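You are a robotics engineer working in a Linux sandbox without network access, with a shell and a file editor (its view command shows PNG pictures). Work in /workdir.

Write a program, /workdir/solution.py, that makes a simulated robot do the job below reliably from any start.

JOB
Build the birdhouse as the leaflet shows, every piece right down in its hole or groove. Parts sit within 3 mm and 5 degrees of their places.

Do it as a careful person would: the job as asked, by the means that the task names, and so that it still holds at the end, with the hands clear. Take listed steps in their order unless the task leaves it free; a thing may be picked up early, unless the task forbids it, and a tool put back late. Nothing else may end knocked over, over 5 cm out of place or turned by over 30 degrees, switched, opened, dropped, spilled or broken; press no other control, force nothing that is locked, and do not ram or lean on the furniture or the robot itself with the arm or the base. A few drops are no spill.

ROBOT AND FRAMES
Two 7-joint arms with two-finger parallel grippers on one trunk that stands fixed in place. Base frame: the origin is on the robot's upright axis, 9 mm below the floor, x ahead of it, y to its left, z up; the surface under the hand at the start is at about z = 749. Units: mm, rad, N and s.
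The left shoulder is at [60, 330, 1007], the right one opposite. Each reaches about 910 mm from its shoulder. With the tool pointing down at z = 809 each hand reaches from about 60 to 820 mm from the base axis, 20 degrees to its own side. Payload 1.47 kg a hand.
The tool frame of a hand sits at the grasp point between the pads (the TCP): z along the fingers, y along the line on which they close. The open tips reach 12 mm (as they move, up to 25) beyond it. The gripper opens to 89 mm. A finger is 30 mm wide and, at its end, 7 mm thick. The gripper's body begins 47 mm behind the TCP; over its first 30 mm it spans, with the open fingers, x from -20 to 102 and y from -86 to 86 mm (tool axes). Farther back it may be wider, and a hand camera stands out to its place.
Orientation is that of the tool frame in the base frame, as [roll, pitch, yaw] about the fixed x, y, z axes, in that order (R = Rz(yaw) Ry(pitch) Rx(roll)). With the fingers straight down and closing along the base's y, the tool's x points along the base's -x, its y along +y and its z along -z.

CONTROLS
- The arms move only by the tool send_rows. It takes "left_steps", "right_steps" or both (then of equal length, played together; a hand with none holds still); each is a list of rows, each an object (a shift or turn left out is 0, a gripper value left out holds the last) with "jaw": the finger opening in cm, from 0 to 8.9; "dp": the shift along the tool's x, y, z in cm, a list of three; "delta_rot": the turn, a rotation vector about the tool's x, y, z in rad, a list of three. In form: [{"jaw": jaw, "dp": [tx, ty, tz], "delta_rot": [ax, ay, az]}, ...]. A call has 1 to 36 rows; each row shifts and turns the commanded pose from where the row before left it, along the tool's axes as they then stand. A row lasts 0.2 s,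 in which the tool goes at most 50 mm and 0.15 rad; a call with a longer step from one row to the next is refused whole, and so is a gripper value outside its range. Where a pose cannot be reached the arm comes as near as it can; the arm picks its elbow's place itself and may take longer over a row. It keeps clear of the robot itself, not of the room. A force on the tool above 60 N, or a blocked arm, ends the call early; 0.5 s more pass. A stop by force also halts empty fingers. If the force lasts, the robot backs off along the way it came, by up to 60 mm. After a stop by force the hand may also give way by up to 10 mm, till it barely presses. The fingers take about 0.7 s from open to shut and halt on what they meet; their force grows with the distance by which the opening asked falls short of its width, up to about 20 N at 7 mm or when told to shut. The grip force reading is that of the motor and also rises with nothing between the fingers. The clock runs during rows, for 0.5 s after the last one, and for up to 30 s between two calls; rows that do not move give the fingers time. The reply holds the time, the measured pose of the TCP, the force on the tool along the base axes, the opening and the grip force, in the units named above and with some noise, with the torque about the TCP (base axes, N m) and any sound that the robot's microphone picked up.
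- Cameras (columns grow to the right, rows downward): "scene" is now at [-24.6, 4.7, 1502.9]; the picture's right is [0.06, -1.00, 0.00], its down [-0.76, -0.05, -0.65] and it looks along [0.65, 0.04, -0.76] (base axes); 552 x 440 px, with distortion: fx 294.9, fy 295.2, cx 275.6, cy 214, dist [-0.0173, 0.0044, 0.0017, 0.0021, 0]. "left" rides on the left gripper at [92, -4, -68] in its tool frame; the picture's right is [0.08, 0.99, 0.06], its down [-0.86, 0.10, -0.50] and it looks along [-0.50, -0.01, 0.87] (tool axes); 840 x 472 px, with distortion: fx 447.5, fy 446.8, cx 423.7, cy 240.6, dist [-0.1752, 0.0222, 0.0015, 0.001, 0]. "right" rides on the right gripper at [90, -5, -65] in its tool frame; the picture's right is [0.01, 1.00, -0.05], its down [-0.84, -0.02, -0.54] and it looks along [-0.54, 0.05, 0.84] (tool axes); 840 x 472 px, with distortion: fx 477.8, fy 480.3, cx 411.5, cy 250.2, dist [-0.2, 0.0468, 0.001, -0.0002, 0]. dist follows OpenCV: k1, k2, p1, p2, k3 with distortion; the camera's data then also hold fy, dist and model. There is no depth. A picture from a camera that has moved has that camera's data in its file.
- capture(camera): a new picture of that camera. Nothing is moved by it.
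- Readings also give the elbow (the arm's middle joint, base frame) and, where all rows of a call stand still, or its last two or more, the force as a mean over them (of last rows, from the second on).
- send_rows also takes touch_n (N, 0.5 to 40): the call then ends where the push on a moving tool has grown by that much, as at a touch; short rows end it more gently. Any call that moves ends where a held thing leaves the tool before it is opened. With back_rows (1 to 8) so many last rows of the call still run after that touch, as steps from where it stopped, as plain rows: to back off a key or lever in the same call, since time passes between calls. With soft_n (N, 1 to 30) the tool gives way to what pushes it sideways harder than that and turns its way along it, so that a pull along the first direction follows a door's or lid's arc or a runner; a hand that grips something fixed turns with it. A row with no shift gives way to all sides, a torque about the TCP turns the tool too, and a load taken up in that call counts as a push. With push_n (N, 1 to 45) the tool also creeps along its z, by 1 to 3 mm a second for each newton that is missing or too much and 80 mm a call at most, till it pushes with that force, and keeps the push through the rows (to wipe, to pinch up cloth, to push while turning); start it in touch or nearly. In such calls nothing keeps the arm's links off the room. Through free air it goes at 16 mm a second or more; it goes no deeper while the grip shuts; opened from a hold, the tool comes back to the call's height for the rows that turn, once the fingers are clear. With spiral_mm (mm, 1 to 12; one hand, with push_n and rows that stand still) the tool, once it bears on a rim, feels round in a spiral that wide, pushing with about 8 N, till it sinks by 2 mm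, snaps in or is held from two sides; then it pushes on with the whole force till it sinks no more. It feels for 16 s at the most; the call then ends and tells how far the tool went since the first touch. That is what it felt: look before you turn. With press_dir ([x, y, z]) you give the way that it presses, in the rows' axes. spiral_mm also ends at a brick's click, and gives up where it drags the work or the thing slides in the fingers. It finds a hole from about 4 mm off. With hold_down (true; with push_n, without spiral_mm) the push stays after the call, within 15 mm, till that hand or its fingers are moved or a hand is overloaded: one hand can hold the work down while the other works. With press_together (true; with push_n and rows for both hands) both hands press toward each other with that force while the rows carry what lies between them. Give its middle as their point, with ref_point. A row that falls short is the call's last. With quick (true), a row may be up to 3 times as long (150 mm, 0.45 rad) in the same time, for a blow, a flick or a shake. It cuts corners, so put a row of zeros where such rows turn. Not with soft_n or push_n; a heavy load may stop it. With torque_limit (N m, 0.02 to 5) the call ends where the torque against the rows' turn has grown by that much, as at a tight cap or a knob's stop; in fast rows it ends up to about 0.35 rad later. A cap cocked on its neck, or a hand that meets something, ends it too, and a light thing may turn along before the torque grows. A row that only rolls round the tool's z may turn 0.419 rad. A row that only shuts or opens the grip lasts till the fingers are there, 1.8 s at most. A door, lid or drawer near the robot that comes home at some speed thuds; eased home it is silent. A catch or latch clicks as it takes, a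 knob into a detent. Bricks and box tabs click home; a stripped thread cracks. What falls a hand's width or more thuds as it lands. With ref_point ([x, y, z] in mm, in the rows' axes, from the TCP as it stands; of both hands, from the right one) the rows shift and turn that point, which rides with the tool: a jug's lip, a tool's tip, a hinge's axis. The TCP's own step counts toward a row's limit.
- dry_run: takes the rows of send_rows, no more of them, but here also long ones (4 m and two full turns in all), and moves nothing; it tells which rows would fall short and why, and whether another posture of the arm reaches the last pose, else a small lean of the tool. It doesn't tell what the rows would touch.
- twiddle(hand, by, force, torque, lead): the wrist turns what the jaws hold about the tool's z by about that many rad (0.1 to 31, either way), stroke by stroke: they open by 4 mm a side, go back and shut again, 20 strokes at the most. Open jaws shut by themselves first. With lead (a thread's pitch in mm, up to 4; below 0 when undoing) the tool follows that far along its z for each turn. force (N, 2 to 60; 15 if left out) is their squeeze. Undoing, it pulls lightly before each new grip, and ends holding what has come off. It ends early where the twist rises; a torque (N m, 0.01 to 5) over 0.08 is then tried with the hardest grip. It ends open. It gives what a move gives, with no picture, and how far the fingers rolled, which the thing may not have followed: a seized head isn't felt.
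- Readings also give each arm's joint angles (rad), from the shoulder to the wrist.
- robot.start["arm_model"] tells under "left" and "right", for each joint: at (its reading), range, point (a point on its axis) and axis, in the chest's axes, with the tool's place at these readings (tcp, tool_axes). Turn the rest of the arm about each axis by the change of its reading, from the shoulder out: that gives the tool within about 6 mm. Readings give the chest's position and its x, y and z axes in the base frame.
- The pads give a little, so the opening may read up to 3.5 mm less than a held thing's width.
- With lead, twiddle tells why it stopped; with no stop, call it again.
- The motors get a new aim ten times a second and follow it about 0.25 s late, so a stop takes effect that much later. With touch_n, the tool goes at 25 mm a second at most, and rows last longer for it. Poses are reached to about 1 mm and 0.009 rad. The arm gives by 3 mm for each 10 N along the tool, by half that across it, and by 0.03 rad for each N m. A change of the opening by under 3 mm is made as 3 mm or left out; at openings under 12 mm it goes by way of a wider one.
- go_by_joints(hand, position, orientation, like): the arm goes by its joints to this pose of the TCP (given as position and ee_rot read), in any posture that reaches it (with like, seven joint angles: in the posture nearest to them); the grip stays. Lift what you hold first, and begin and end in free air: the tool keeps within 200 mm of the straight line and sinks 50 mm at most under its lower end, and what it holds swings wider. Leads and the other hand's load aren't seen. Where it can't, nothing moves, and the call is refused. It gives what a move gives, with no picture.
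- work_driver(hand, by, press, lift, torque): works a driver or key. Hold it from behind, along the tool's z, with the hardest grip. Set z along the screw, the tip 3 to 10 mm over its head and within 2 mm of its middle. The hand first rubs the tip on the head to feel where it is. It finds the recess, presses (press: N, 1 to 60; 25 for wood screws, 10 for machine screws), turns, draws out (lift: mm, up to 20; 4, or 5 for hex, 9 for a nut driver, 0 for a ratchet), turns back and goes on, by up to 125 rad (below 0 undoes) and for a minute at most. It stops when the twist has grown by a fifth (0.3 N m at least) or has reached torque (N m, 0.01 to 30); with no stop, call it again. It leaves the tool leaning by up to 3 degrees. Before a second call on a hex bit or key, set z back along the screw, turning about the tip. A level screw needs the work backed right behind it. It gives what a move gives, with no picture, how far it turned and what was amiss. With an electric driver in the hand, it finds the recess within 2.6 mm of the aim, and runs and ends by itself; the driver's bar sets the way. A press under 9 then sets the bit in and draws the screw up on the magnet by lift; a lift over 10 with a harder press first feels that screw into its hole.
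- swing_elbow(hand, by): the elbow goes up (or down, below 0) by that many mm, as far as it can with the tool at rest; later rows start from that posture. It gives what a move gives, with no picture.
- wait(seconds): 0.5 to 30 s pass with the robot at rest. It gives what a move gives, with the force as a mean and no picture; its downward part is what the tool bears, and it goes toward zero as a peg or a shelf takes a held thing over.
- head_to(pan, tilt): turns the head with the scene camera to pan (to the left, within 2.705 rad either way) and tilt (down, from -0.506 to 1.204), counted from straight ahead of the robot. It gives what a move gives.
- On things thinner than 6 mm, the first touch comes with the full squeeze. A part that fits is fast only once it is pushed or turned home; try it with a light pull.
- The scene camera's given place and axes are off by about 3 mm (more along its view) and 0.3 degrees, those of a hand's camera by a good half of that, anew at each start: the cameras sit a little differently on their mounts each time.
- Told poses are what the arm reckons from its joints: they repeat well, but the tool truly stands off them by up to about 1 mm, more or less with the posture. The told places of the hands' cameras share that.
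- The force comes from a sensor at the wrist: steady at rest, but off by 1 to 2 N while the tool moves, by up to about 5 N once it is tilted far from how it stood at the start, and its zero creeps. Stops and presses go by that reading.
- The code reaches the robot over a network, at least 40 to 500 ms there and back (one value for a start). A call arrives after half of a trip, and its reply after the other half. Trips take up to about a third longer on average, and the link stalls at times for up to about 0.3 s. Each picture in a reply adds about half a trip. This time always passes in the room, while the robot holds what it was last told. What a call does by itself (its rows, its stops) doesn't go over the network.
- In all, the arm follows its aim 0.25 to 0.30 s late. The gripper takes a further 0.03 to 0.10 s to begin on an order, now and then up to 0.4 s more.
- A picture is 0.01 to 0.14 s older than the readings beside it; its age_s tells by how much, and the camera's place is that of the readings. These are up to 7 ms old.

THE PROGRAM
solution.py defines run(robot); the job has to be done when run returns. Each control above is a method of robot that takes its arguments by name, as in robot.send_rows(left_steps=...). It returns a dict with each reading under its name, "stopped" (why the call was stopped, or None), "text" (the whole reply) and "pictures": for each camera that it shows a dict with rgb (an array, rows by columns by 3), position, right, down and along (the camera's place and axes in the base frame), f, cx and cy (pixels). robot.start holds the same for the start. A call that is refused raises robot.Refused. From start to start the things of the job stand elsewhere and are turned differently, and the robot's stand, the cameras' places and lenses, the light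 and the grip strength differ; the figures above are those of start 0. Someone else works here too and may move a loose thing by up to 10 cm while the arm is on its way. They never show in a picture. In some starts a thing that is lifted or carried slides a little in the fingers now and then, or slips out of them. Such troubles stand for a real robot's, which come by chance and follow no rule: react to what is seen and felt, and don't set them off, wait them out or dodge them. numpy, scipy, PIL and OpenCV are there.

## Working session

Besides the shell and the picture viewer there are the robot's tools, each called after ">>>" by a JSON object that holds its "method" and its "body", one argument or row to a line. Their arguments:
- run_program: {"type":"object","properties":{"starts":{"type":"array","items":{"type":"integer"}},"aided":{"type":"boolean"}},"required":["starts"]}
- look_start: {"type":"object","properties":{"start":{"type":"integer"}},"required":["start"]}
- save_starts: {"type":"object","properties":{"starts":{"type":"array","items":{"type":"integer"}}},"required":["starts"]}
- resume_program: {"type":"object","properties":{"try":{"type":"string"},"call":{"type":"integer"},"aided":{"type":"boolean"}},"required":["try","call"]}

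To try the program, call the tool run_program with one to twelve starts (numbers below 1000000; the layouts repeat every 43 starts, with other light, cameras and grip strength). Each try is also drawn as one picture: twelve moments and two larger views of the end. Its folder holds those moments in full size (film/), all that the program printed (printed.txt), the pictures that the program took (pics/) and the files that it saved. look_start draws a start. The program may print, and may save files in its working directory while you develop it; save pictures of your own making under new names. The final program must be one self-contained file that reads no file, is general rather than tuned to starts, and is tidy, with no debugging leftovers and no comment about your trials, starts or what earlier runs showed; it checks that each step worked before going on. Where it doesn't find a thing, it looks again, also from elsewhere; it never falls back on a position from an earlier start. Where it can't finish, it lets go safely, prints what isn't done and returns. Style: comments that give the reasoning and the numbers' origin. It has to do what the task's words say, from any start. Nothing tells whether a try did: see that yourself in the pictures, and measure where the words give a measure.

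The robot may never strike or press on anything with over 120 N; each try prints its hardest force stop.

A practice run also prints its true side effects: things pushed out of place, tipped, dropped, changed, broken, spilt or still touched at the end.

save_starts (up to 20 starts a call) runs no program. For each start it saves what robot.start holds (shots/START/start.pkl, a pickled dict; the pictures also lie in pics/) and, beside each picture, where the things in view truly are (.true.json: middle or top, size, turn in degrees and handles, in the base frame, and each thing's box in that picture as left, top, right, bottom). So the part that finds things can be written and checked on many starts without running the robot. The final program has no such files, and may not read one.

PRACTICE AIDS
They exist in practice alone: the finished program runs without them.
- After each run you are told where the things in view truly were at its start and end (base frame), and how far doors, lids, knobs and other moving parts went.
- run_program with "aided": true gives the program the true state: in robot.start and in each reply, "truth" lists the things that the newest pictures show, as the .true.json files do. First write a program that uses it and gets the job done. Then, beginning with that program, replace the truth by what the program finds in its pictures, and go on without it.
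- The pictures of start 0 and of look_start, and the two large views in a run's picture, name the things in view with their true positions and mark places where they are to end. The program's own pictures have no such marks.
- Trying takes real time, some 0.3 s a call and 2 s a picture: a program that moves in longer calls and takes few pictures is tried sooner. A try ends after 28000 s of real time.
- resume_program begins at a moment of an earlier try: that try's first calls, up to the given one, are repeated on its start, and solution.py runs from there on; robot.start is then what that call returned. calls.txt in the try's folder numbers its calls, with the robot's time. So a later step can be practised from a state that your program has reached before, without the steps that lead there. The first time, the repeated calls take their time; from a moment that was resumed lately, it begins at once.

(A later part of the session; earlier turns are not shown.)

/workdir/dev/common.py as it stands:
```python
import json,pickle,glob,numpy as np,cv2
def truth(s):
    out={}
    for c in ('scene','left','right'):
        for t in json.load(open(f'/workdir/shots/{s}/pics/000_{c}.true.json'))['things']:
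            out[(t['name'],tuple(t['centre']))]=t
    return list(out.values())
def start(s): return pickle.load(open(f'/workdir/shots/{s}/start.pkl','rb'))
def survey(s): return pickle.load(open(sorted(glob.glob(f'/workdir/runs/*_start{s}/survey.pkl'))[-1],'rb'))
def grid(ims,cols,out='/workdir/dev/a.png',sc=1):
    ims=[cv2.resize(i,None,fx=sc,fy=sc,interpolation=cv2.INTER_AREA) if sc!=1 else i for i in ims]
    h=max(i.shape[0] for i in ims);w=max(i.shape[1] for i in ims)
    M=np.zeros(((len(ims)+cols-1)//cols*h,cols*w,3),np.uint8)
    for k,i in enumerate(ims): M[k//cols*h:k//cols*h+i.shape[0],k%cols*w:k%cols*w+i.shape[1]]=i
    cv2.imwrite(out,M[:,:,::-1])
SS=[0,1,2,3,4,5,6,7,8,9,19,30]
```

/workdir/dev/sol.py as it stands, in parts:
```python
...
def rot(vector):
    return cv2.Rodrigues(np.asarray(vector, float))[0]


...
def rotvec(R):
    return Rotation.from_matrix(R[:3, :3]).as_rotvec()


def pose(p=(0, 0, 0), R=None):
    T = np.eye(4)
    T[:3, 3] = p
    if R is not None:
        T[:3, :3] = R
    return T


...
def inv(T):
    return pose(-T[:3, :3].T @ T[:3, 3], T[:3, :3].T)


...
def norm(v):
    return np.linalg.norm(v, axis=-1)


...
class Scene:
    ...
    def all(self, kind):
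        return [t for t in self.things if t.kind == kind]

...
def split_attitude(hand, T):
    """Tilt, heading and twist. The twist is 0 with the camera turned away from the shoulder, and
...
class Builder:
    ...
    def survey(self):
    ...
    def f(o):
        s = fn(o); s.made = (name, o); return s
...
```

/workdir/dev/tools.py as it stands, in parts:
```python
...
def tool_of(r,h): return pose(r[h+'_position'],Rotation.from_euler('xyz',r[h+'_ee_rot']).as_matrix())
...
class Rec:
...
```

```bash
cd /workdir && grep -v '^  File\|^    \S' runs/009_start0/log.txt | tail -n +9; for s in 1 2 5; do grep -h 'stopped\|travel off' runs/009_start$s/log.txt | grep -v File; done; cd dev; python -c "
from tools import *
R=Rec(1);print(R.calls[-1][2]['text'])"
```

```text
post (55, 81, 9, 0)
 plan right 0.159 width 22.853 lean 0.0 t 119.0
   track post 0.75 210 [ 0.44 -0.6  -0.07] #1
   track post 0.751 210 [ 0.28 -0.16 -0.09] #2
   grip 22.8 22.853 [0.2, -0.2, 0.7] off [-0.73  0.92  0.6 ]
   measure [0.74 0.81] slid [-0.3   0.04 -0.94 -0.14 -0.49  0.13] base [-0.07  0.2  -0.    0.01 -0.02  0.04] #3
   measure [0.75 0.82] slid [ 0.1   0.26  0.7  -0.06 -0.28  0.1 ] base [-0.26 -0.2  -0.23 -0.01 -0.02 -0.  ] #4
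   error [-0.44 -0.22 17.59] [ 0.04  0.43 -0.41]
   down [0.11 0.27 0.6 ] [0.04 0.01 0.11] [-0.8, -0.9, 5.1] False
   measure [0.8  0.82] slid [-0.61 -0.17  0.17 -0.01  0.64 -0.09] base [ 0.21  0.15  0.05 -0.03 -0.03 -0.04] #5
   seen [0.37 0.19 0.33] [-0.13 -0.58  0.23]
   check 0.74 [ 0.29  0.09 -0.14] [0.07 0.1  0.66] #6
post (-55, 81, 9, 0)
 plan right 0.735 width 22.853 lean -0.3 t 167.7
   track post 0.673 173 [-0.59 -0.03 -0.01] #7
   track post 0.672 179 [ 0.05  0.09 -0.  ] #8
   grip 22.8 22.853 [-0.1, 0.1, 0.6] off [-0.63  0.65  0.23]
   travel off right 153.256 [697.99  28.94 875.15]
Traceback (most recent call last):
<run_path>.Trouble: the right arm didn't get where it was sent

   travel off right 166.154 [541.02 115.59 885.43]
   travel off right 138.072 [553.57  75.12 863.62]
   travel off right 173.722 [575.23 199.72 871.4 ]
time: 145.6
left_position: [483.5, 302.6, 975.4]
left_ee_rot: [-3.072, 0.499, 1.986]
left_contact_force: [0.2, -0.6, -0.3]
left_wrist_torque: [0.06, 0.01, 0.01]
left_opening: 88.8
left_gripper_force: 0.1
left_joint angles: [1.073, -0.527, -1.115, 2.334, 0.021, 0.922, 1.941]
left_elbow: [41.1, 465.1, 1272.2]
right_position: [583.5, 14.3, 1010.1]
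right_ee_rot: [-3.138, -0.007, 0.599]
right_contact_force: [-0.4, 0.3, -0.7]
right_wrist_torque: [-0.05, -0.06, 0.0]
right_opening: 25.2
right_gripper_force: 23.9
right_joint angles: [3.053, -1.051, -1.606, 1.087, -1.089, 1.77, 0.44]
right_elbow: [318.9, -301.0, 1151.2]
right hand out of reach, approached as far as the arm can: row 12 (row 12: joint 1 at its end (1 is at the shoulder); short by 36.0 mm and 0.122 rad)
right joints allow a turn about the tool's z of: [2.618, -3.491]
chest position: [0.1, -0.0, 1007.0]
chest axes: [[1.0, 0.0, 0.0], [0.0, 1.0, 0.0001], [0.0, -0.0001, 1.0]]
head pan, tilt: [0.002, 0.902]
```

View /workdir/runs/009_start1/film.png

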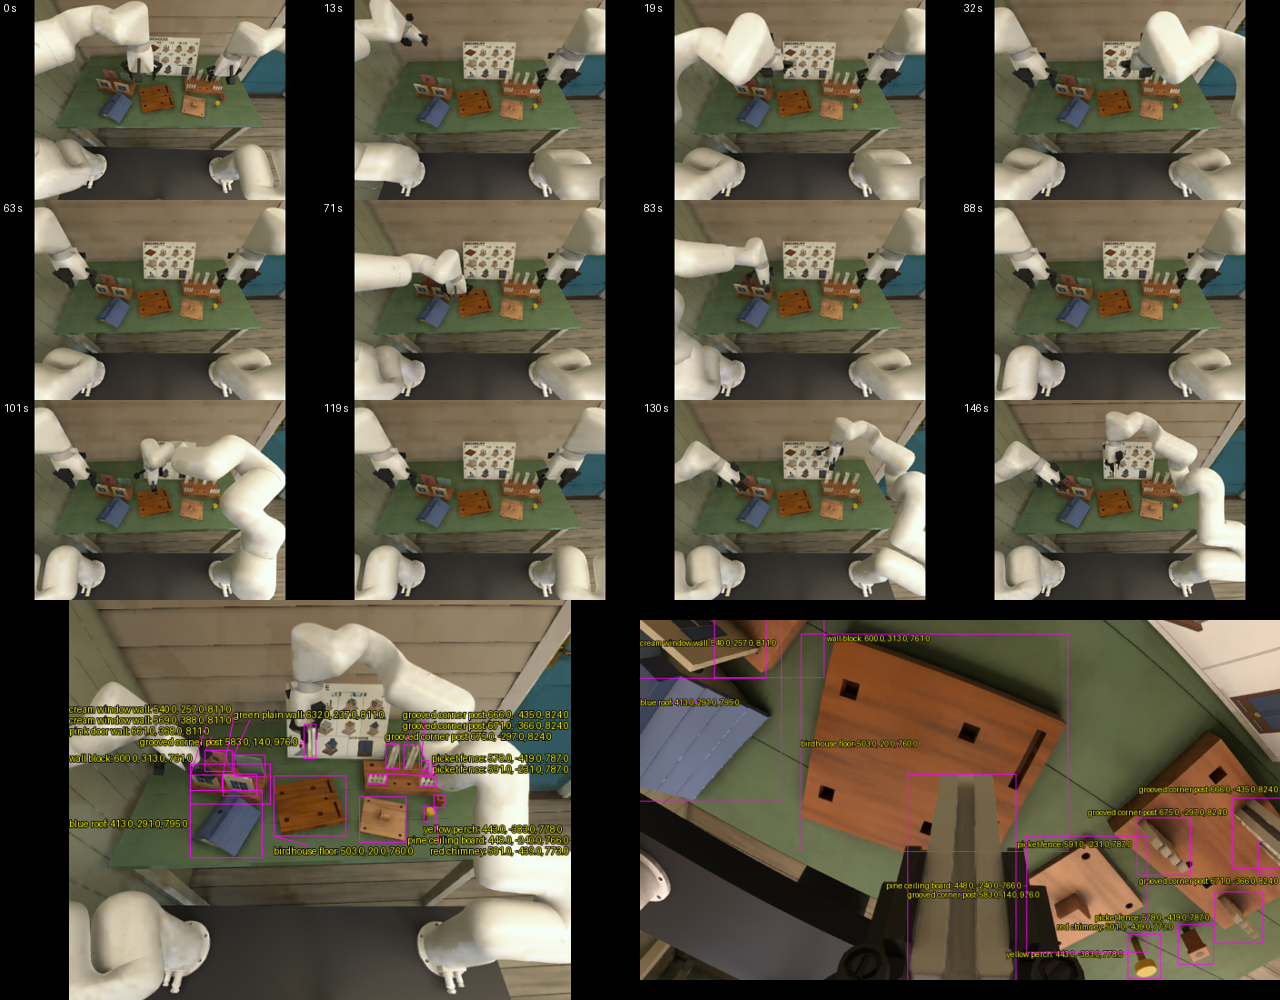

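```bash
cd /workdir/dev; python -c "
from tools import *
for s in (1,0):
  R=Rec(s)
  for n,k,o,_ in R.calls:
    if n in('send_rows','go_by_joints'):
        h='left' if 'left_steps' in k or k.get('hand')=='left' else 'right'
        if s==0 and h=='left': continue
        T=tool_of(o,h);t,hd,tw=split_attitude(h,T);print(h[0],len(k.get(h+'_steps',[])),T[:3,3].round(),t[:2],'tw %.1f'%tw,np.array(o[h+'_joint angles']),round(o['time']))
" | awk 'NR<26 || (NR>34 && NR%2==0)'
```

```text
l 0 [ 350.  320. 1100.] [ 0. -0.] tw 0.0 [ 0.01 -0.63  0.02  2.22  0.01  1.55  0.02] 4
r 0 [ 350. -320. 1100.] [ 0. -0.] tw -0.0 [ 0.01 -0.63  0.02  2.22  0.01  1.55  0.02] 7
l 7 [ 361.  330. 1151.] [-0.   -0.52] tw -0.0 [ 0.   -1.   -0.01  2.45  0.    1.17  0.  ] 11
l 9 [ 630.  330. 1130.] [-0.  -0.6] tw -0.0 [ 0.01 -0.12 -0.01  1.95 -0.    0.71  0.  ] 13
l 9 [ 591.  100. 1130.] [ 0.  -0.6] tw 0.5 [ 0.15 -0.06  0.33  1.85 -0.34  0.83  0.65] 16
l 8 [ 390.   99. 1150.] [-0.   -0.55] tw 0.9 [ 0.3  -0.62  0.36  2.23 -0.13  1.06  0.68] 19
l 9 [ 349.  320. 1100.] [-0.  0.] tw 0.0 [ 0.25 -0.64 -0.15  2.21 -0.08  1.57  0.14] 21
r 7 [ 360. -330. 1150.] [-0.   -0.52] tw 0.0 [ 0.01 -1.   -0.    2.45 -0.01  1.18  0.  ] 24
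r 9 [ 630. -330. 1131.] [ 0.  -0.6] tw 0.0 [ 0.01 -0.12 -0.01  1.95  0.    0.71 -0.  ] 26
r 9 [ 591. -100. 1129.] [ 0.  -0.6] tw -0.5 [ 0.16 -0.06  0.32  1.86 -0.34  0.82  0.65] 29
r 8 [ 390. -100. 1151.] [-0.   -0.54] tw -0.9 [ 0.3  -0.62  0.36  2.21 -0.13  1.07  0.68] 32
r 9 [ 350. -319. 1101.] [ 0. -0.] tw -0.0 [ 0.25 -0.64 -0.14  2.21 -0.09  1.56  0.14] 34
l 33 [426. 104. 931.] [-0.02 -0.05] tw -2.5 [ 1.01 -0.14 -0.44  2.3  -0.09  0.92 -2.43] 71
l 17 [500.  26. 931.] [ 0.05 -0.02] tw -0.9 [ 1.04  0.29 -0.47  1.82  0.09  1.08 -0.94] 76
l 29 [506. 177. 930.] [-0.05  0.02] tw 2.0 [ 1.13  0.07 -0.84  2.1   0.12  1.    1.89] 83
l 21 [ 349.  319. 1100.] [ 0. -0.] tw 0.0 [ 1.25 -0.97 -0.65  2.17 -0.55  1.79  0.72] 88
r 34 [341. -54. 951.] [ 0.06 -0.33] tw 2.3 [ 1.16 -0.43 -0.29  2.57 -0.48  0.78 -1.98] 96
r 19 [508.  16. 936.] [-0.08 -0.06] tw 0.9 [ 1.04  0.37 -0.4   1.68  0.05  1.11 -0.96] 101
r 29 [ 499. -134.  938.] [0.08 0.06] tw -1.9 [ 1.15  0.12 -0.79  2.02  0.21  1.07  1.8 ] 108
r 21 [ 350. -320. 1101.] [-0. -0.] tw -0.0 [ 1.23 -0.95 -0.65  2.17 -0.53  1.78  0.69] 114
l 27 [484. 302. 975.] [-0.49 -0.13] tw 1.7 [ 1.08 -0.53 -1.12  2.33  0.02  0.92  1.94] 126
r 20 [ 680. -229.  951.] [0. 0.] tw 1.3 [ 2.58 -1.08 -1.69  1.23 -1.07  1.63 -0.85] 130
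r 4 [ 680. -226.  947.] [0. 0.] tw 1.3 [ 2.58 -1.08 -1.69  1.23 -1.07  1.63 -0.84] 132
r 2 [ 680. -227.  947.] [0. 0.] tw 1.3 [ 2.58 -1.08 -1.69  1.23 -1.07  1.63 -0.85] 134
r 4 [ 681. -227.  916.] [-0.   -0.01] tw 1.3 [ 2.55 -1.11 -1.71  1.31 -1.1   1.56 -0.82] 135
r 34 [446. -75. 951.] [-0.04 -0.29] tw 2.4 [ 0.95 -0.14 -0.28  2.3  -0.36  0.8  -2.23] 101
r 30 [ 607. -152.  937.] [ 0.05 -0.05] tw -1.9 [ 1.18  0.6  -1.1   1.68  0.62  1.18  1.5 ] 114
r 20 [ 695. -202.  939.] [-0.  0.] tw -1.5 [ 2.75 -0.96 -1.99  1.13 -0.85  1.51  1.84] 135
r 2 [ 698. -203.  935.] [-0.  0.] tw -1.5 [ 2.75 -0.97 -2.    1.13 -0.85  1.5   1.84] 139
r 14 [ 696. -203.  849.] [-0.  0.] tw -1.5 [ 2.7  -1.06 -2.04  1.27 -0.93  1.34  1.9 ] 144
r 7 [ 697. -203.  871.] [-0.  0.] tw -1.5 [ 2.71 -1.03 -2.02  1.25 -0.91  1.38  1.88] 148
r 5 [666. -69. 865.] [-0.   -0.01] tw -0.7 [ 2.88 -1.29 -1.67  1.17 -1.28  1.59  1.2 ] 155
r 8 [666. -69. 848.] [-0.   -0.01] tw -0.7 [ 2.87 -1.31 -1.68  1.2  -1.3   1.55  1.21] 160
r 11 [666. -68. 935.] [ 0.   -0.02] tw -0.7 [ 2.94 -1.2  -1.64  1.06 -1.22  1.69  1.16] 166
r 14 [ 716. -263.  944.] [-0.29 -0.09] tw -1.5 [ 2.72 -1.09 -1.77  1.12 -1.34  1.72  1.9 ] 176
r 2 [ 715. -263.  938.] [-0.28 -0.09] tw -1.5 [ 2.71 -1.09 -1.77  1.14 -1.34  1.7   1.91] 180
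r 15 [ 714. -262.  849.] [-0.28 -0.09] tw -1.5 [ 2.66 -1.19 -1.84  1.27 -1.4   1.57  2.  ] 185
r 7 [ 715. -262.  871.] [-0.28 -0.09] tw -1.5 [ 2.67 -1.16 -1.82  1.25 -1.38  1.6   1.98] 188
```

```bash
cd /workdir/dev; cat > t12.py <<'EOF'
from tools import *
import sys
R=Rec(int(sys.argv[1]));C={};M={}
for i,(n,k,o,_) in enumerate(R.calls):
    if n=='go_by_joints': h=k['hand'];C[h]=pose(k['position'],Rotation.from_euler('xyz',k['orientation']).as_matrix());rel=C[h];L=0
    elif n=='send_rows':
        h='left' if 'left_steps' in k else 'right';rel=M[h];L=0
        for r in k[h+'_steps']: D=pose(np.array(r.get('dp',[0,0,0]))*10,rot(r.get('delta_rot',[0,0,0])));C[h]=C[h]@D;rel=rel@D;L+=norm(D[:3,3])
    else: continue
    T=M[h]=tool_of(o,h)
    if int(sys.argv[2])<=i<int(sys.argv[3]): print(i,h[0],len(k.get(h+'_steps',[])),round(L),'T' if 'touch_n' in k else '','S' if o['stopped'] else '','acc',T[:3,3]-C[h][:3,3],(rotvec(T@inv(C[h]))*1000).round(),' rel',T[:3,3]-rel[:3,3],(rotvec(T@inv(rel))*1000).round(),o[h+'_contact_force'][2])
    if o['stopped']: C[h]=T
EOF
python t12.py 0 36 80
```

```text
37 r 19 166   acc [0.48 0.55 0.95] [-0. -1.  0.]  rel [1.05 0.29 0.45] [-4. -2. -0.] 0.4
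40 r 30 112   acc [0.32 0.64 0.91] [ 1. -3.  4.]  rel [-0.22  0.09 -0.07] [ 1. -2.  4.] 0.4
42 r 21 471   acc [0.08 0.71 0.47] [ 0. -3. -3.]  rel [-0.5  1.3  0.4] [-0.  0. -7.] 0.2
44 l 24 495   acc [-0.02 -0.61  0.52] [-1. -1.  2.]  rel [ 0.51 -0.11  0.94] [-1. -3.  0.] 0.2
45 r 20 508   acc [-0.08  0.61  0.56] [-0. -1.  0.]  rel [-0.92  0.79 -0.91] [-0.  2.  3.] 0.5
47 r 4 5   acc [0.56 1.48 0.52] [-1.  0.  4.]  rel [ 0.64  0.87 -0.04] [-0.  2.  4.] 0.5
49 r 2 0   acc [0.46 1.48 0.62] [-1.  0.  4.]  rel [-0.1  0.   0.1] [0. 0. 0.] 0.6
50 r 4 30   acc [0.53 0.78 0.27] [-1.  2. -2.]  rel [ 0.07 -0.68 -0.35] [-0.  2. -6.] 0.4
51 r 14 56 T  acc [-0.4   1.65  0.67] [-2.  3.  2.]  rel [-0.83  0.92  0.4 ] [-0.  2.  3.] 0.4
52 r 2 0   acc [-0.3   1.65  0.87] [-1.  2.  2.]  rel [0.1 0.  0.2] [ 0. -1.  0.] 0.7
53 r 7 22   acc [0.15 1.88 0.27] [-2.  3.  2.]  rel [ 0.4  0.2 -0.6] [-0.  1. -0.] 0.2
54 r 19 397   acc [-0.22  1.71 -0.15] [-2. -4.  1.]  rel [-0.15 -0.12 -0.31] [ 0. -7. -0.] 0.3
57 r 5 12   acc [-0.28  1.51  0.58] [-1. -2. -4.]  rel [-0.1  -0.19  0.72] [ 0.  2. -5.] 0.2
60 r 9 10 T  acc [-0.03  1.51 -0.21] [ 1. -2. -2.]  rel [ 0.22  0.01 -0.78] [ 3. -0.  2.] 0.2
61 r 8 10 T  acc [0.11 1.73 3.39] [ 2. -2. -0.]  rel [0.12 0.21 3.6 ] [1. 0. 2.] 5.1
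64 r 2 0   acc [0.01 1.73 3.39] [ 4. -3. -0.]  rel [-0.1  0.   0. ] [ 2. -1.  0.] 0.3
65 r 11 90   acc [-0.14  1.91  0.89] [ 4. -3. -0.]  rel [ 0.1  0.5 -2.5] [0. 0. 0.] 0.3
66 r 2 0   acc [-0.24  2.11  0.19] [ 4. -3. -0.]  rel [-0.1  0.2 -0.7] [0. 0. 0.] 0.5
70 l 12 200   acc [-0.68 -1.29  0.36] [-2. -4. -1.]  rel [-0.37 -0.44  0.03] [-1. -3. -4.] 0.4
71 r 14 210   acc [0.13 2.28 0.62] [-4. -3. -0.]  rel [0.43 0.21 0.98] [-7.  0. -0.] 0.3
73 r 4 6   acc [0.26 2.2  0.11] [-1. -3. -3.]  rel [ 0.11 -0.06 -0.51] [ 2. -1. -3.] 0.4
75 r 2 0   acc [0.26 2.3  0.21] [-1. -3. -3.]  rel [0.  0.1 0.1] [0. 0. 0.] 0.5
76 r 4 30   acc [0.14 2.51 0.4 ] [2. 3. 5.]  rel [-0.23  0.25  0.2 ] [3. 7. 8.] 0.5
77 r 15 60 T  acc [-0.58  3.26  0.53] [4. 2. 2.]  rel [-0.53  0.65  0.13] [ 2. -1. -3.] 0.4
78 r 2 0   acc [-0.68  3.26  0.63] [3. 4. 1.]  rel [-0.1  0.   0.1] [-1.  2. -1.] 0.6
79 r 7 22   acc [0.12 2.68 0.53] [4. 2. 2.]  rel [ 0.7 -0.5 -0.1] [ 1. -2.  1.] -0.2
```

```bash
cd /workdir/dev; cat > t13.py <<'EOF'
from tools import *
P=[];E=[];J=[];RV=[]
for s in (0,1,2,5):
  R=Rec(s)
  for i,(n,k,o,_) in enumerate(R.calls):
    if n=='send_rows':
        h='left' if 'left_steps' in k else 'right'
        if len(k[h+'_steps'])>2:
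            P.append(o[h+'_position']);E.append(o[h+'_ee_rot']);J.append(o[h+'_joint angles']);RV.append(rotvec(tool_of(o,h)))
            if s==0 and i>44 and h=='right': print(i,o[h+'_position'],o[h+'_ee_rot'],o[h+'_joint angles'])
for name,A,qs in(('pos',P,np.arange(.4,2,.0002)),('eul',E,np.arange(.004,.015,.000002)),('J',J,np.arange(.0022,.015,.000002))):
    A=np.array(A)
    print(name,len(A),[(round(qs[c.argmax()],5).item(),round(c.max(),2).item()) for c in (abs(np.exp(2j*np.pi*A[:,j,None]/qs).mean(0)) for j in range(A.shape[1]))])
EOF
python t13.py; grep -c . /workdir/runs/005_start0/printed.txt /workdir/runs/006_start1/printed.txt
```

```text
45 [695.4, -201.9, 939.1] [3.14, 0.0, -1.264] [2.745, -0.963, -1.991, 1.134, -0.85, 1.51, 1.843]
47 [697.6, -203.1, 934.9] [3.14, 0.0, -1.264] [2.747, -0.972, -1.997, 1.129, -0.853, 1.504, 1.841]
50 [697.3, -204.8, 904.5] [3.14, 0.0, -1.273] [2.719, -0.997, -2.007, 1.197, -0.874, 1.44, 1.869]
51 [696.4, -203.2, 849.4] [3.14, 0.0, -1.264] [2.702, -1.056, -2.04, 1.274, -0.925, 1.337, 1.895]
53 [696.9, -203.0, 871.0] [3.14, 0.0, -1.264] [2.707, -1.033, -2.023, 1.248, -0.908, 1.377, 1.883]
54 [665.5, -69.2, 875.5] [-3.14, -0.007, -0.3] [2.889, -1.281, -1.658, 1.159, -1.276, 1.604, 1.201]
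57 [665.8, -69.1, 864.6] [-3.14, -0.007, -0.302] [2.883, -1.295, -1.667, 1.173, -1.285, 1.587, 1.204]
60 [665.8, -68.8, 853.6] [-3.136, -0.014, -0.293] [2.873, -1.307, -1.677, 1.199, -1.299, 1.56, 1.208]
61 [665.7, -68.6, 847.6] [-3.138, -0.014, -0.293] [2.871, -1.314, -1.682, 1.203, -1.302, 1.553, 1.21]
65 [665.7, -68.1, 935.1] [-3.136, -0.014, -0.293] [2.936, -1.197, -1.635, 1.059, -1.223, 1.686, 1.155]
71 [715.5, -262.8, 944.4] [3.139, -0.307, -1.269] [2.719, -1.086, -1.773, 1.124, -1.339, 1.717, 1.902]
73 [715.1, -262.8, 937.8] [-3.14, -0.298, -1.271] [2.707, -1.093, -1.773, 1.14, -1.337, 1.703, 1.911]
76 [714.8, -262.4, 908.5] [3.136, -0.295, -1.258] [2.688, -1.124, -1.789, 1.189, -1.351, 1.662, 1.93]
77 [714.5, -262.0, 848.9] [-3.14, -0.298, -1.271] [2.66, -1.19, -1.838, 1.271, -1.398, 1.567, 1.997]
79 [715.1, -262.5, 870.9] [-3.14, -0.298, -1.271] [2.667, -1.162, -1.822, 1.248, -1.379, 1.597, 1.977]
80 [702.0, -57.4, 1001.7] [-3.091, -0.141, 0.504] [3.06, -1.164, -1.6, 0.785, -1.237, 1.686, 0.234]
pos 111 [(1.1898, 0.29), (0.4142, 0.35), (1.4524, 0.3)]
eul 111 [(0.01498, 0.56), (0.01432, 0.29), (0.00759, 0.33)]
J 111 [(0.00234, 0.49), (0.00234, 0.57), (0.00234, 0.52), (0.00234, 0.52), (0.00234, 0.51), (0.00234, 0.56), (0.00234, 0.48)]
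/workdir/runs/005_start0/printed.txt:51
/workdir/runs/006_start1/printed.txt:63
```

```bash
cd /workdir/dev; cat > t13.py <<'EOF'
from tools import *
D={'left':[],'right':[]}
for s in (0,1,2,5):
  R=Rec(s)
  for i,(n,k,o,_) in enumerate(R.calls):
    if n=='send_rows' and i>22:
        h='left' if 'left_steps' in k else 'right'
        if len(k[h+'_steps'])>2: D[h].append((tool_of(o,h),tool_of(R.start,h),o[h+'_joint angles']))
for s in SS:
    for d in survey(s):
        if d['tag']=='calib': D[d['cam']].append((tool_of(d['read'],d['cam']),tool_of(start(s),d['cam']),d['read'][d['cam']+'_joint angles']))
def per(name,A,lo,hi):
    A=np.array(A);f=np.linspace(1/hi,1/lo,20000)
    print(name,len(A),[(round(1/f[c.argmax()],5).item(),round(c.max(),2).item()) for c in (abs(np.exp(2j*np.pi*A[:,j,None]*f).mean(0)) for j in range(A.shape[1]))])
for h in D:
    U=[]
    for T,T0,J in D[h]:
        if all(norm(rotvec(inv(T)@Q))>.004 for Q,_,_ in U): U.append((T,T0,J))
    per('pos',[T[:3,3] for T,_,_ in U],.4,3);per('posrel',[T[:3,3]-T0[:3,3] for T,T0,_ in U],.4,3)
    per('rv',[rotvec(T) for T,_,_ in U],.003,.02);per('rvrel',[rotvec(T@inv(T0)) for T,T0,_ in U],.003,.02);per('rvrel2',[rotvec(T[:3,:3]@np.diag([-1,1,-1.])) for T,T0,_ in U],.003,.02);per('rvrel3',[rotvec(T[:3,:3]@np.diag([1,-1,-1.])) for T,T0,_ in U],.003,.02)
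    per('q',[Rotation.from_matrix(T[:3,:3]).as_quat() for T,_,_ in U],.002,.02);per('eul',[Rotation.from_matrix(T[:3,:3]).as_euler('xyz') for T,_,_ in U],.003,.02);per('J',[J for _,_,J in U],.0021,.02)
EOF
python t13.py; head -30 /workdir/runs/006_start1/printed.txt | cut -c1-200
```

```text
pos 67 [(0.84036, 0.33), (1.6045, 0.35), (1.36065, 0.34)]
posrel 67 [(1.16064, 0.34), (1.95608, 0.38), (1.83004, 0.4)]
rv 67 [(0.0134, 0.34), (0.00344, 0.33), (0.0039, 0.32)]
rvrel 67 [(0.00353, 0.33), (0.00305, 0.31), (0.01486, 0.41)]
rvrel2 67 [(0.0128, 0.32), (0.00366, 0.31), (0.01486, 0.39)]
rvrel3 67 [(0.00377, 0.38), (0.00353, 0.37), (0.00764, 0.35)]
q 67 [(0.00334, 0.33), (0.00329, 0.38), (0.01582, 0.29), (0.00251, 0.28)]
eul 67 [(0.01657, 0.66), (0.01881, 0.49), (0.00844, 0.39)]
J 67 [(0.00234, 0.59), (0.00234, 0.58), (0.00234, 0.52), (0.00234, 0.56), (0.00234, 0.59), (0.00234, 0.54), (0.00234, 0.5)]
pos 80 [(0.42069, 0.32), (0.42004, 0.37), (1.83222, 0.29)]
posrel 80 [(0.60286, 0.3), (0.51769, 0.37), (0.42562, 0.31)]
rv 80 [(0.00454, 0.37), (0.00497, 0.35), (0.00717, 0.3)]
rvrel 80 [(0.00512, 0.32), (0.00744, 0.26), (0.00429, 0.31)]
rvrel2 80 [(0.0038, 0.29), (0.0035, 0.27), (0.00361, 0.35)]
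rvrel3 80 [(0.00327, 0.28), (0.01603, 0.3), (0.01299, 0.31)]
q 80 [(0.00356, 0.32), (0.00299, 0.34), (0.01699, 0.37), (0.01279, 0.25)]
eul 80 [(0.0198, 0.72), (0.01841, 0.53), (0.0051, 0.3)]
J 80 [(0.00234, 0.57), (0.00234, 0.54), (0.00234, 0.5), (0.00234, 0.56), (0.00234, 0.54), (0.00234, 0.49), (0.00234, 0.58)]
start 0.0 [384.0, 75.1, 1087.2] [-3.141, 0.0, -3.142] [0.761, -0.223, -0.084, 1.932, -0.019, 1.433, -2.459] [0.0, 0.0, 0.0] 88.8
x+80 1.3 [464.3, 75.0, 1086.6] [3.14, -0.002, -3.142] [0.709, 0.002, -0.147, 1.696, 0.0, 1.447, -2.58] [0.0, 0.2, 0.2] 88.8
wait 2.4 [464.2, 75.0, 1086.8] [-3.141, 0.0, -3.142] [0.709, 0.0, -0.145, 1.696, 0.0, 1.445, -2.58] [-0.1, 0.2, 0.2] 88.8
zero 3.3 [464.2, 75.0, 1086.8] [-3.141, 0.0, -3.142] [0.709, 0.0, -0.145, 1.696, 0.0, 1.445, -2.58] [0.0, 0.3, 0.5] 88.8
x+80 4.4 [544.3, 75.4, 1087.0] [-3.141, -0.002, -3.142] [0.628, 0.26, -0.178, 1.374, 0.047, 1.513, -2.688] [0.1, -0.1, 0.3] 88.8
wait 5.5 [544.1, 75.5, 1087.0] [-3.141, 0.0, -3.142] [0.63, 0.257, -0.178, 1.379, 0.045, 1.511, -2.688] [-0.3, 0.0, -0.1] 88.8
zero 6.4 [544.1, 75.5, 1087.0] [-3.141, 0.0, -3.142] [0.63, 0.257, -0.178, 1.377, 0.045, 1.511, -2.686] [-0.2, 0.1, -0.1] 88.8
y+0.2 7.3 [544.1, 75.5, 1087.0] [-3.141, 0.0, -3.142] [0.63, 0.257, -0.178, 1.377, 0.045, 1.511, -2.688] [-0.1, 0.3, -0.2] 88.8
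y+0.2 8.2 [544.1, 75.5, 1087.0] [-3.141, 0.0, -3.142] [0.63, 0.257, -0.178, 1.377, 0.045, 1.511, -2.688] [-0.3, 0.2, -0.2] 88.8
y+0.2 9.1 [544.1, 75.5, 1087.0] [-3.141, 0.0, -3.142] [0.63, 0.257, -0.178, 1.377, 0.045, 1.511, -2.688] [0.0, 0.2, -0.1] 88.8
y-0.2 10.0 [544.1, 75.5, 1087.0] [-3.141, 0.0, -3.142] [0.63, 0.257, -0.178, 1.377, 0.045, 1.511, -2.688] [-0.2, 0.3, -0.1] 88.8
y-0.2 10.9 [544.1, 75.5, 1087.0] [-3.141, 0.0, -3.142] [0.63, 0.257, -0.178, 1.377, 0.045, 1.511, -2.686] [-0.2, 0.2, 0.0] 88.8
y-0.2 11.8 [544.2, 75.5, 1087.0] [-3.141, 0.0, -3.142] [0.63, 0.257, -0.178, 1.377, 0.045, 1.511, -2.688] [-0.2, 0.2, -0.1] 88.8
y+0.5 12.7 [544.1, 75.5, 1087.0] [-3.141, 0.0, -3.142] [0.63, 0.257, -0.178, 1.377, 0.045, 1.511, -2.688] [0.0, 0.3, -0.1] 88.8
y+0.5 13.6 [544.4, 76.5, 1087.0] [-3.141, 0.0, -3.142] [0.628, 0.255, -0.178, 1.381, 0.045, 1.51, -2.688] [0.0, 0.1, 0.1] 88.8
y-1.0 14.5 [544.0, 75.5, 1087.2] [-3.141, 0.0, -3.142] [0.63, 0.257, -0.178, 1.377, 0.045, 1.511, -2.686] [-0.1, 0.1, 0.1] 88.8
ry+0.003 15.4 [544.1, 75.7, 1087.2] [-3.141, 0.0, -3.142] [0.63, 0.257, -0.178, 1.379, 0.045, 1.51, -2.686] [0.0, 0.2, -0.1] 88.8
ry+0.003 16.3 [544.1, 75.8, 1087.5] [-3.142, -0.009, -3.141] [0.627, 0.265, -0.178, 1.365, 0.051, 1.524, -2.69] [0.0, -0.1, 0.3] 88.8
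ry-0.003 17.2 [544.2, 75.5, 1087.1] [-3.141, 0.0, 3.141] [0.628, 0.258, -0.176, 1.377, 0.045, 1.51, -2.686] [0.0, -0.2, 0.2] 88.8
ry-0.003 18.1 [544.0, 75.6, 1087.2] [-3.141, 0.0, 3.141] [0.628, 0.257, -0.176, 1.379, 0.045, 1.51, -2.686] [0.0, -0.1, 0.0] 88.8
{'stopped': None, 'text': 'left hand would fall short: row 1 (row 1: the arm is stretched; short by 201.0 mm and 0.0 rad; no clear posture reaches the last pose from here)', 'left hand would fall shor
{'stopped': None, 'text': 'every row is in reach', 'every row is in reach': '', 'truth': [{'name': 'birdhouse floor', 'centre': [503.0, 20.0, 760.0], 'size': [199.0, 218.0, 23.0], 'yaw': 13.0, 'tilt':
gj [450, 300, 1050] real 2.6 22.4 [450.5, 299.9, 1049.9] [3.138, -0.003, 0.0] [0.051, -0.3, 0.021, 2.11, 0.009, 1.328, 0.07] [-0.3, 0.1, 0.3] 88.8
time: 22.4
left_position: [450.5, 299.9, 1049.9]
left_ee_rot: [3.138, -0.003, 0.0]
left_contact_force: [-0.3, 0.1, 0.3]
left_wrist_torque: [-0.01, -0.04, 0.0]
left_opening: 88.8
left_gripper_force: 0.1
```

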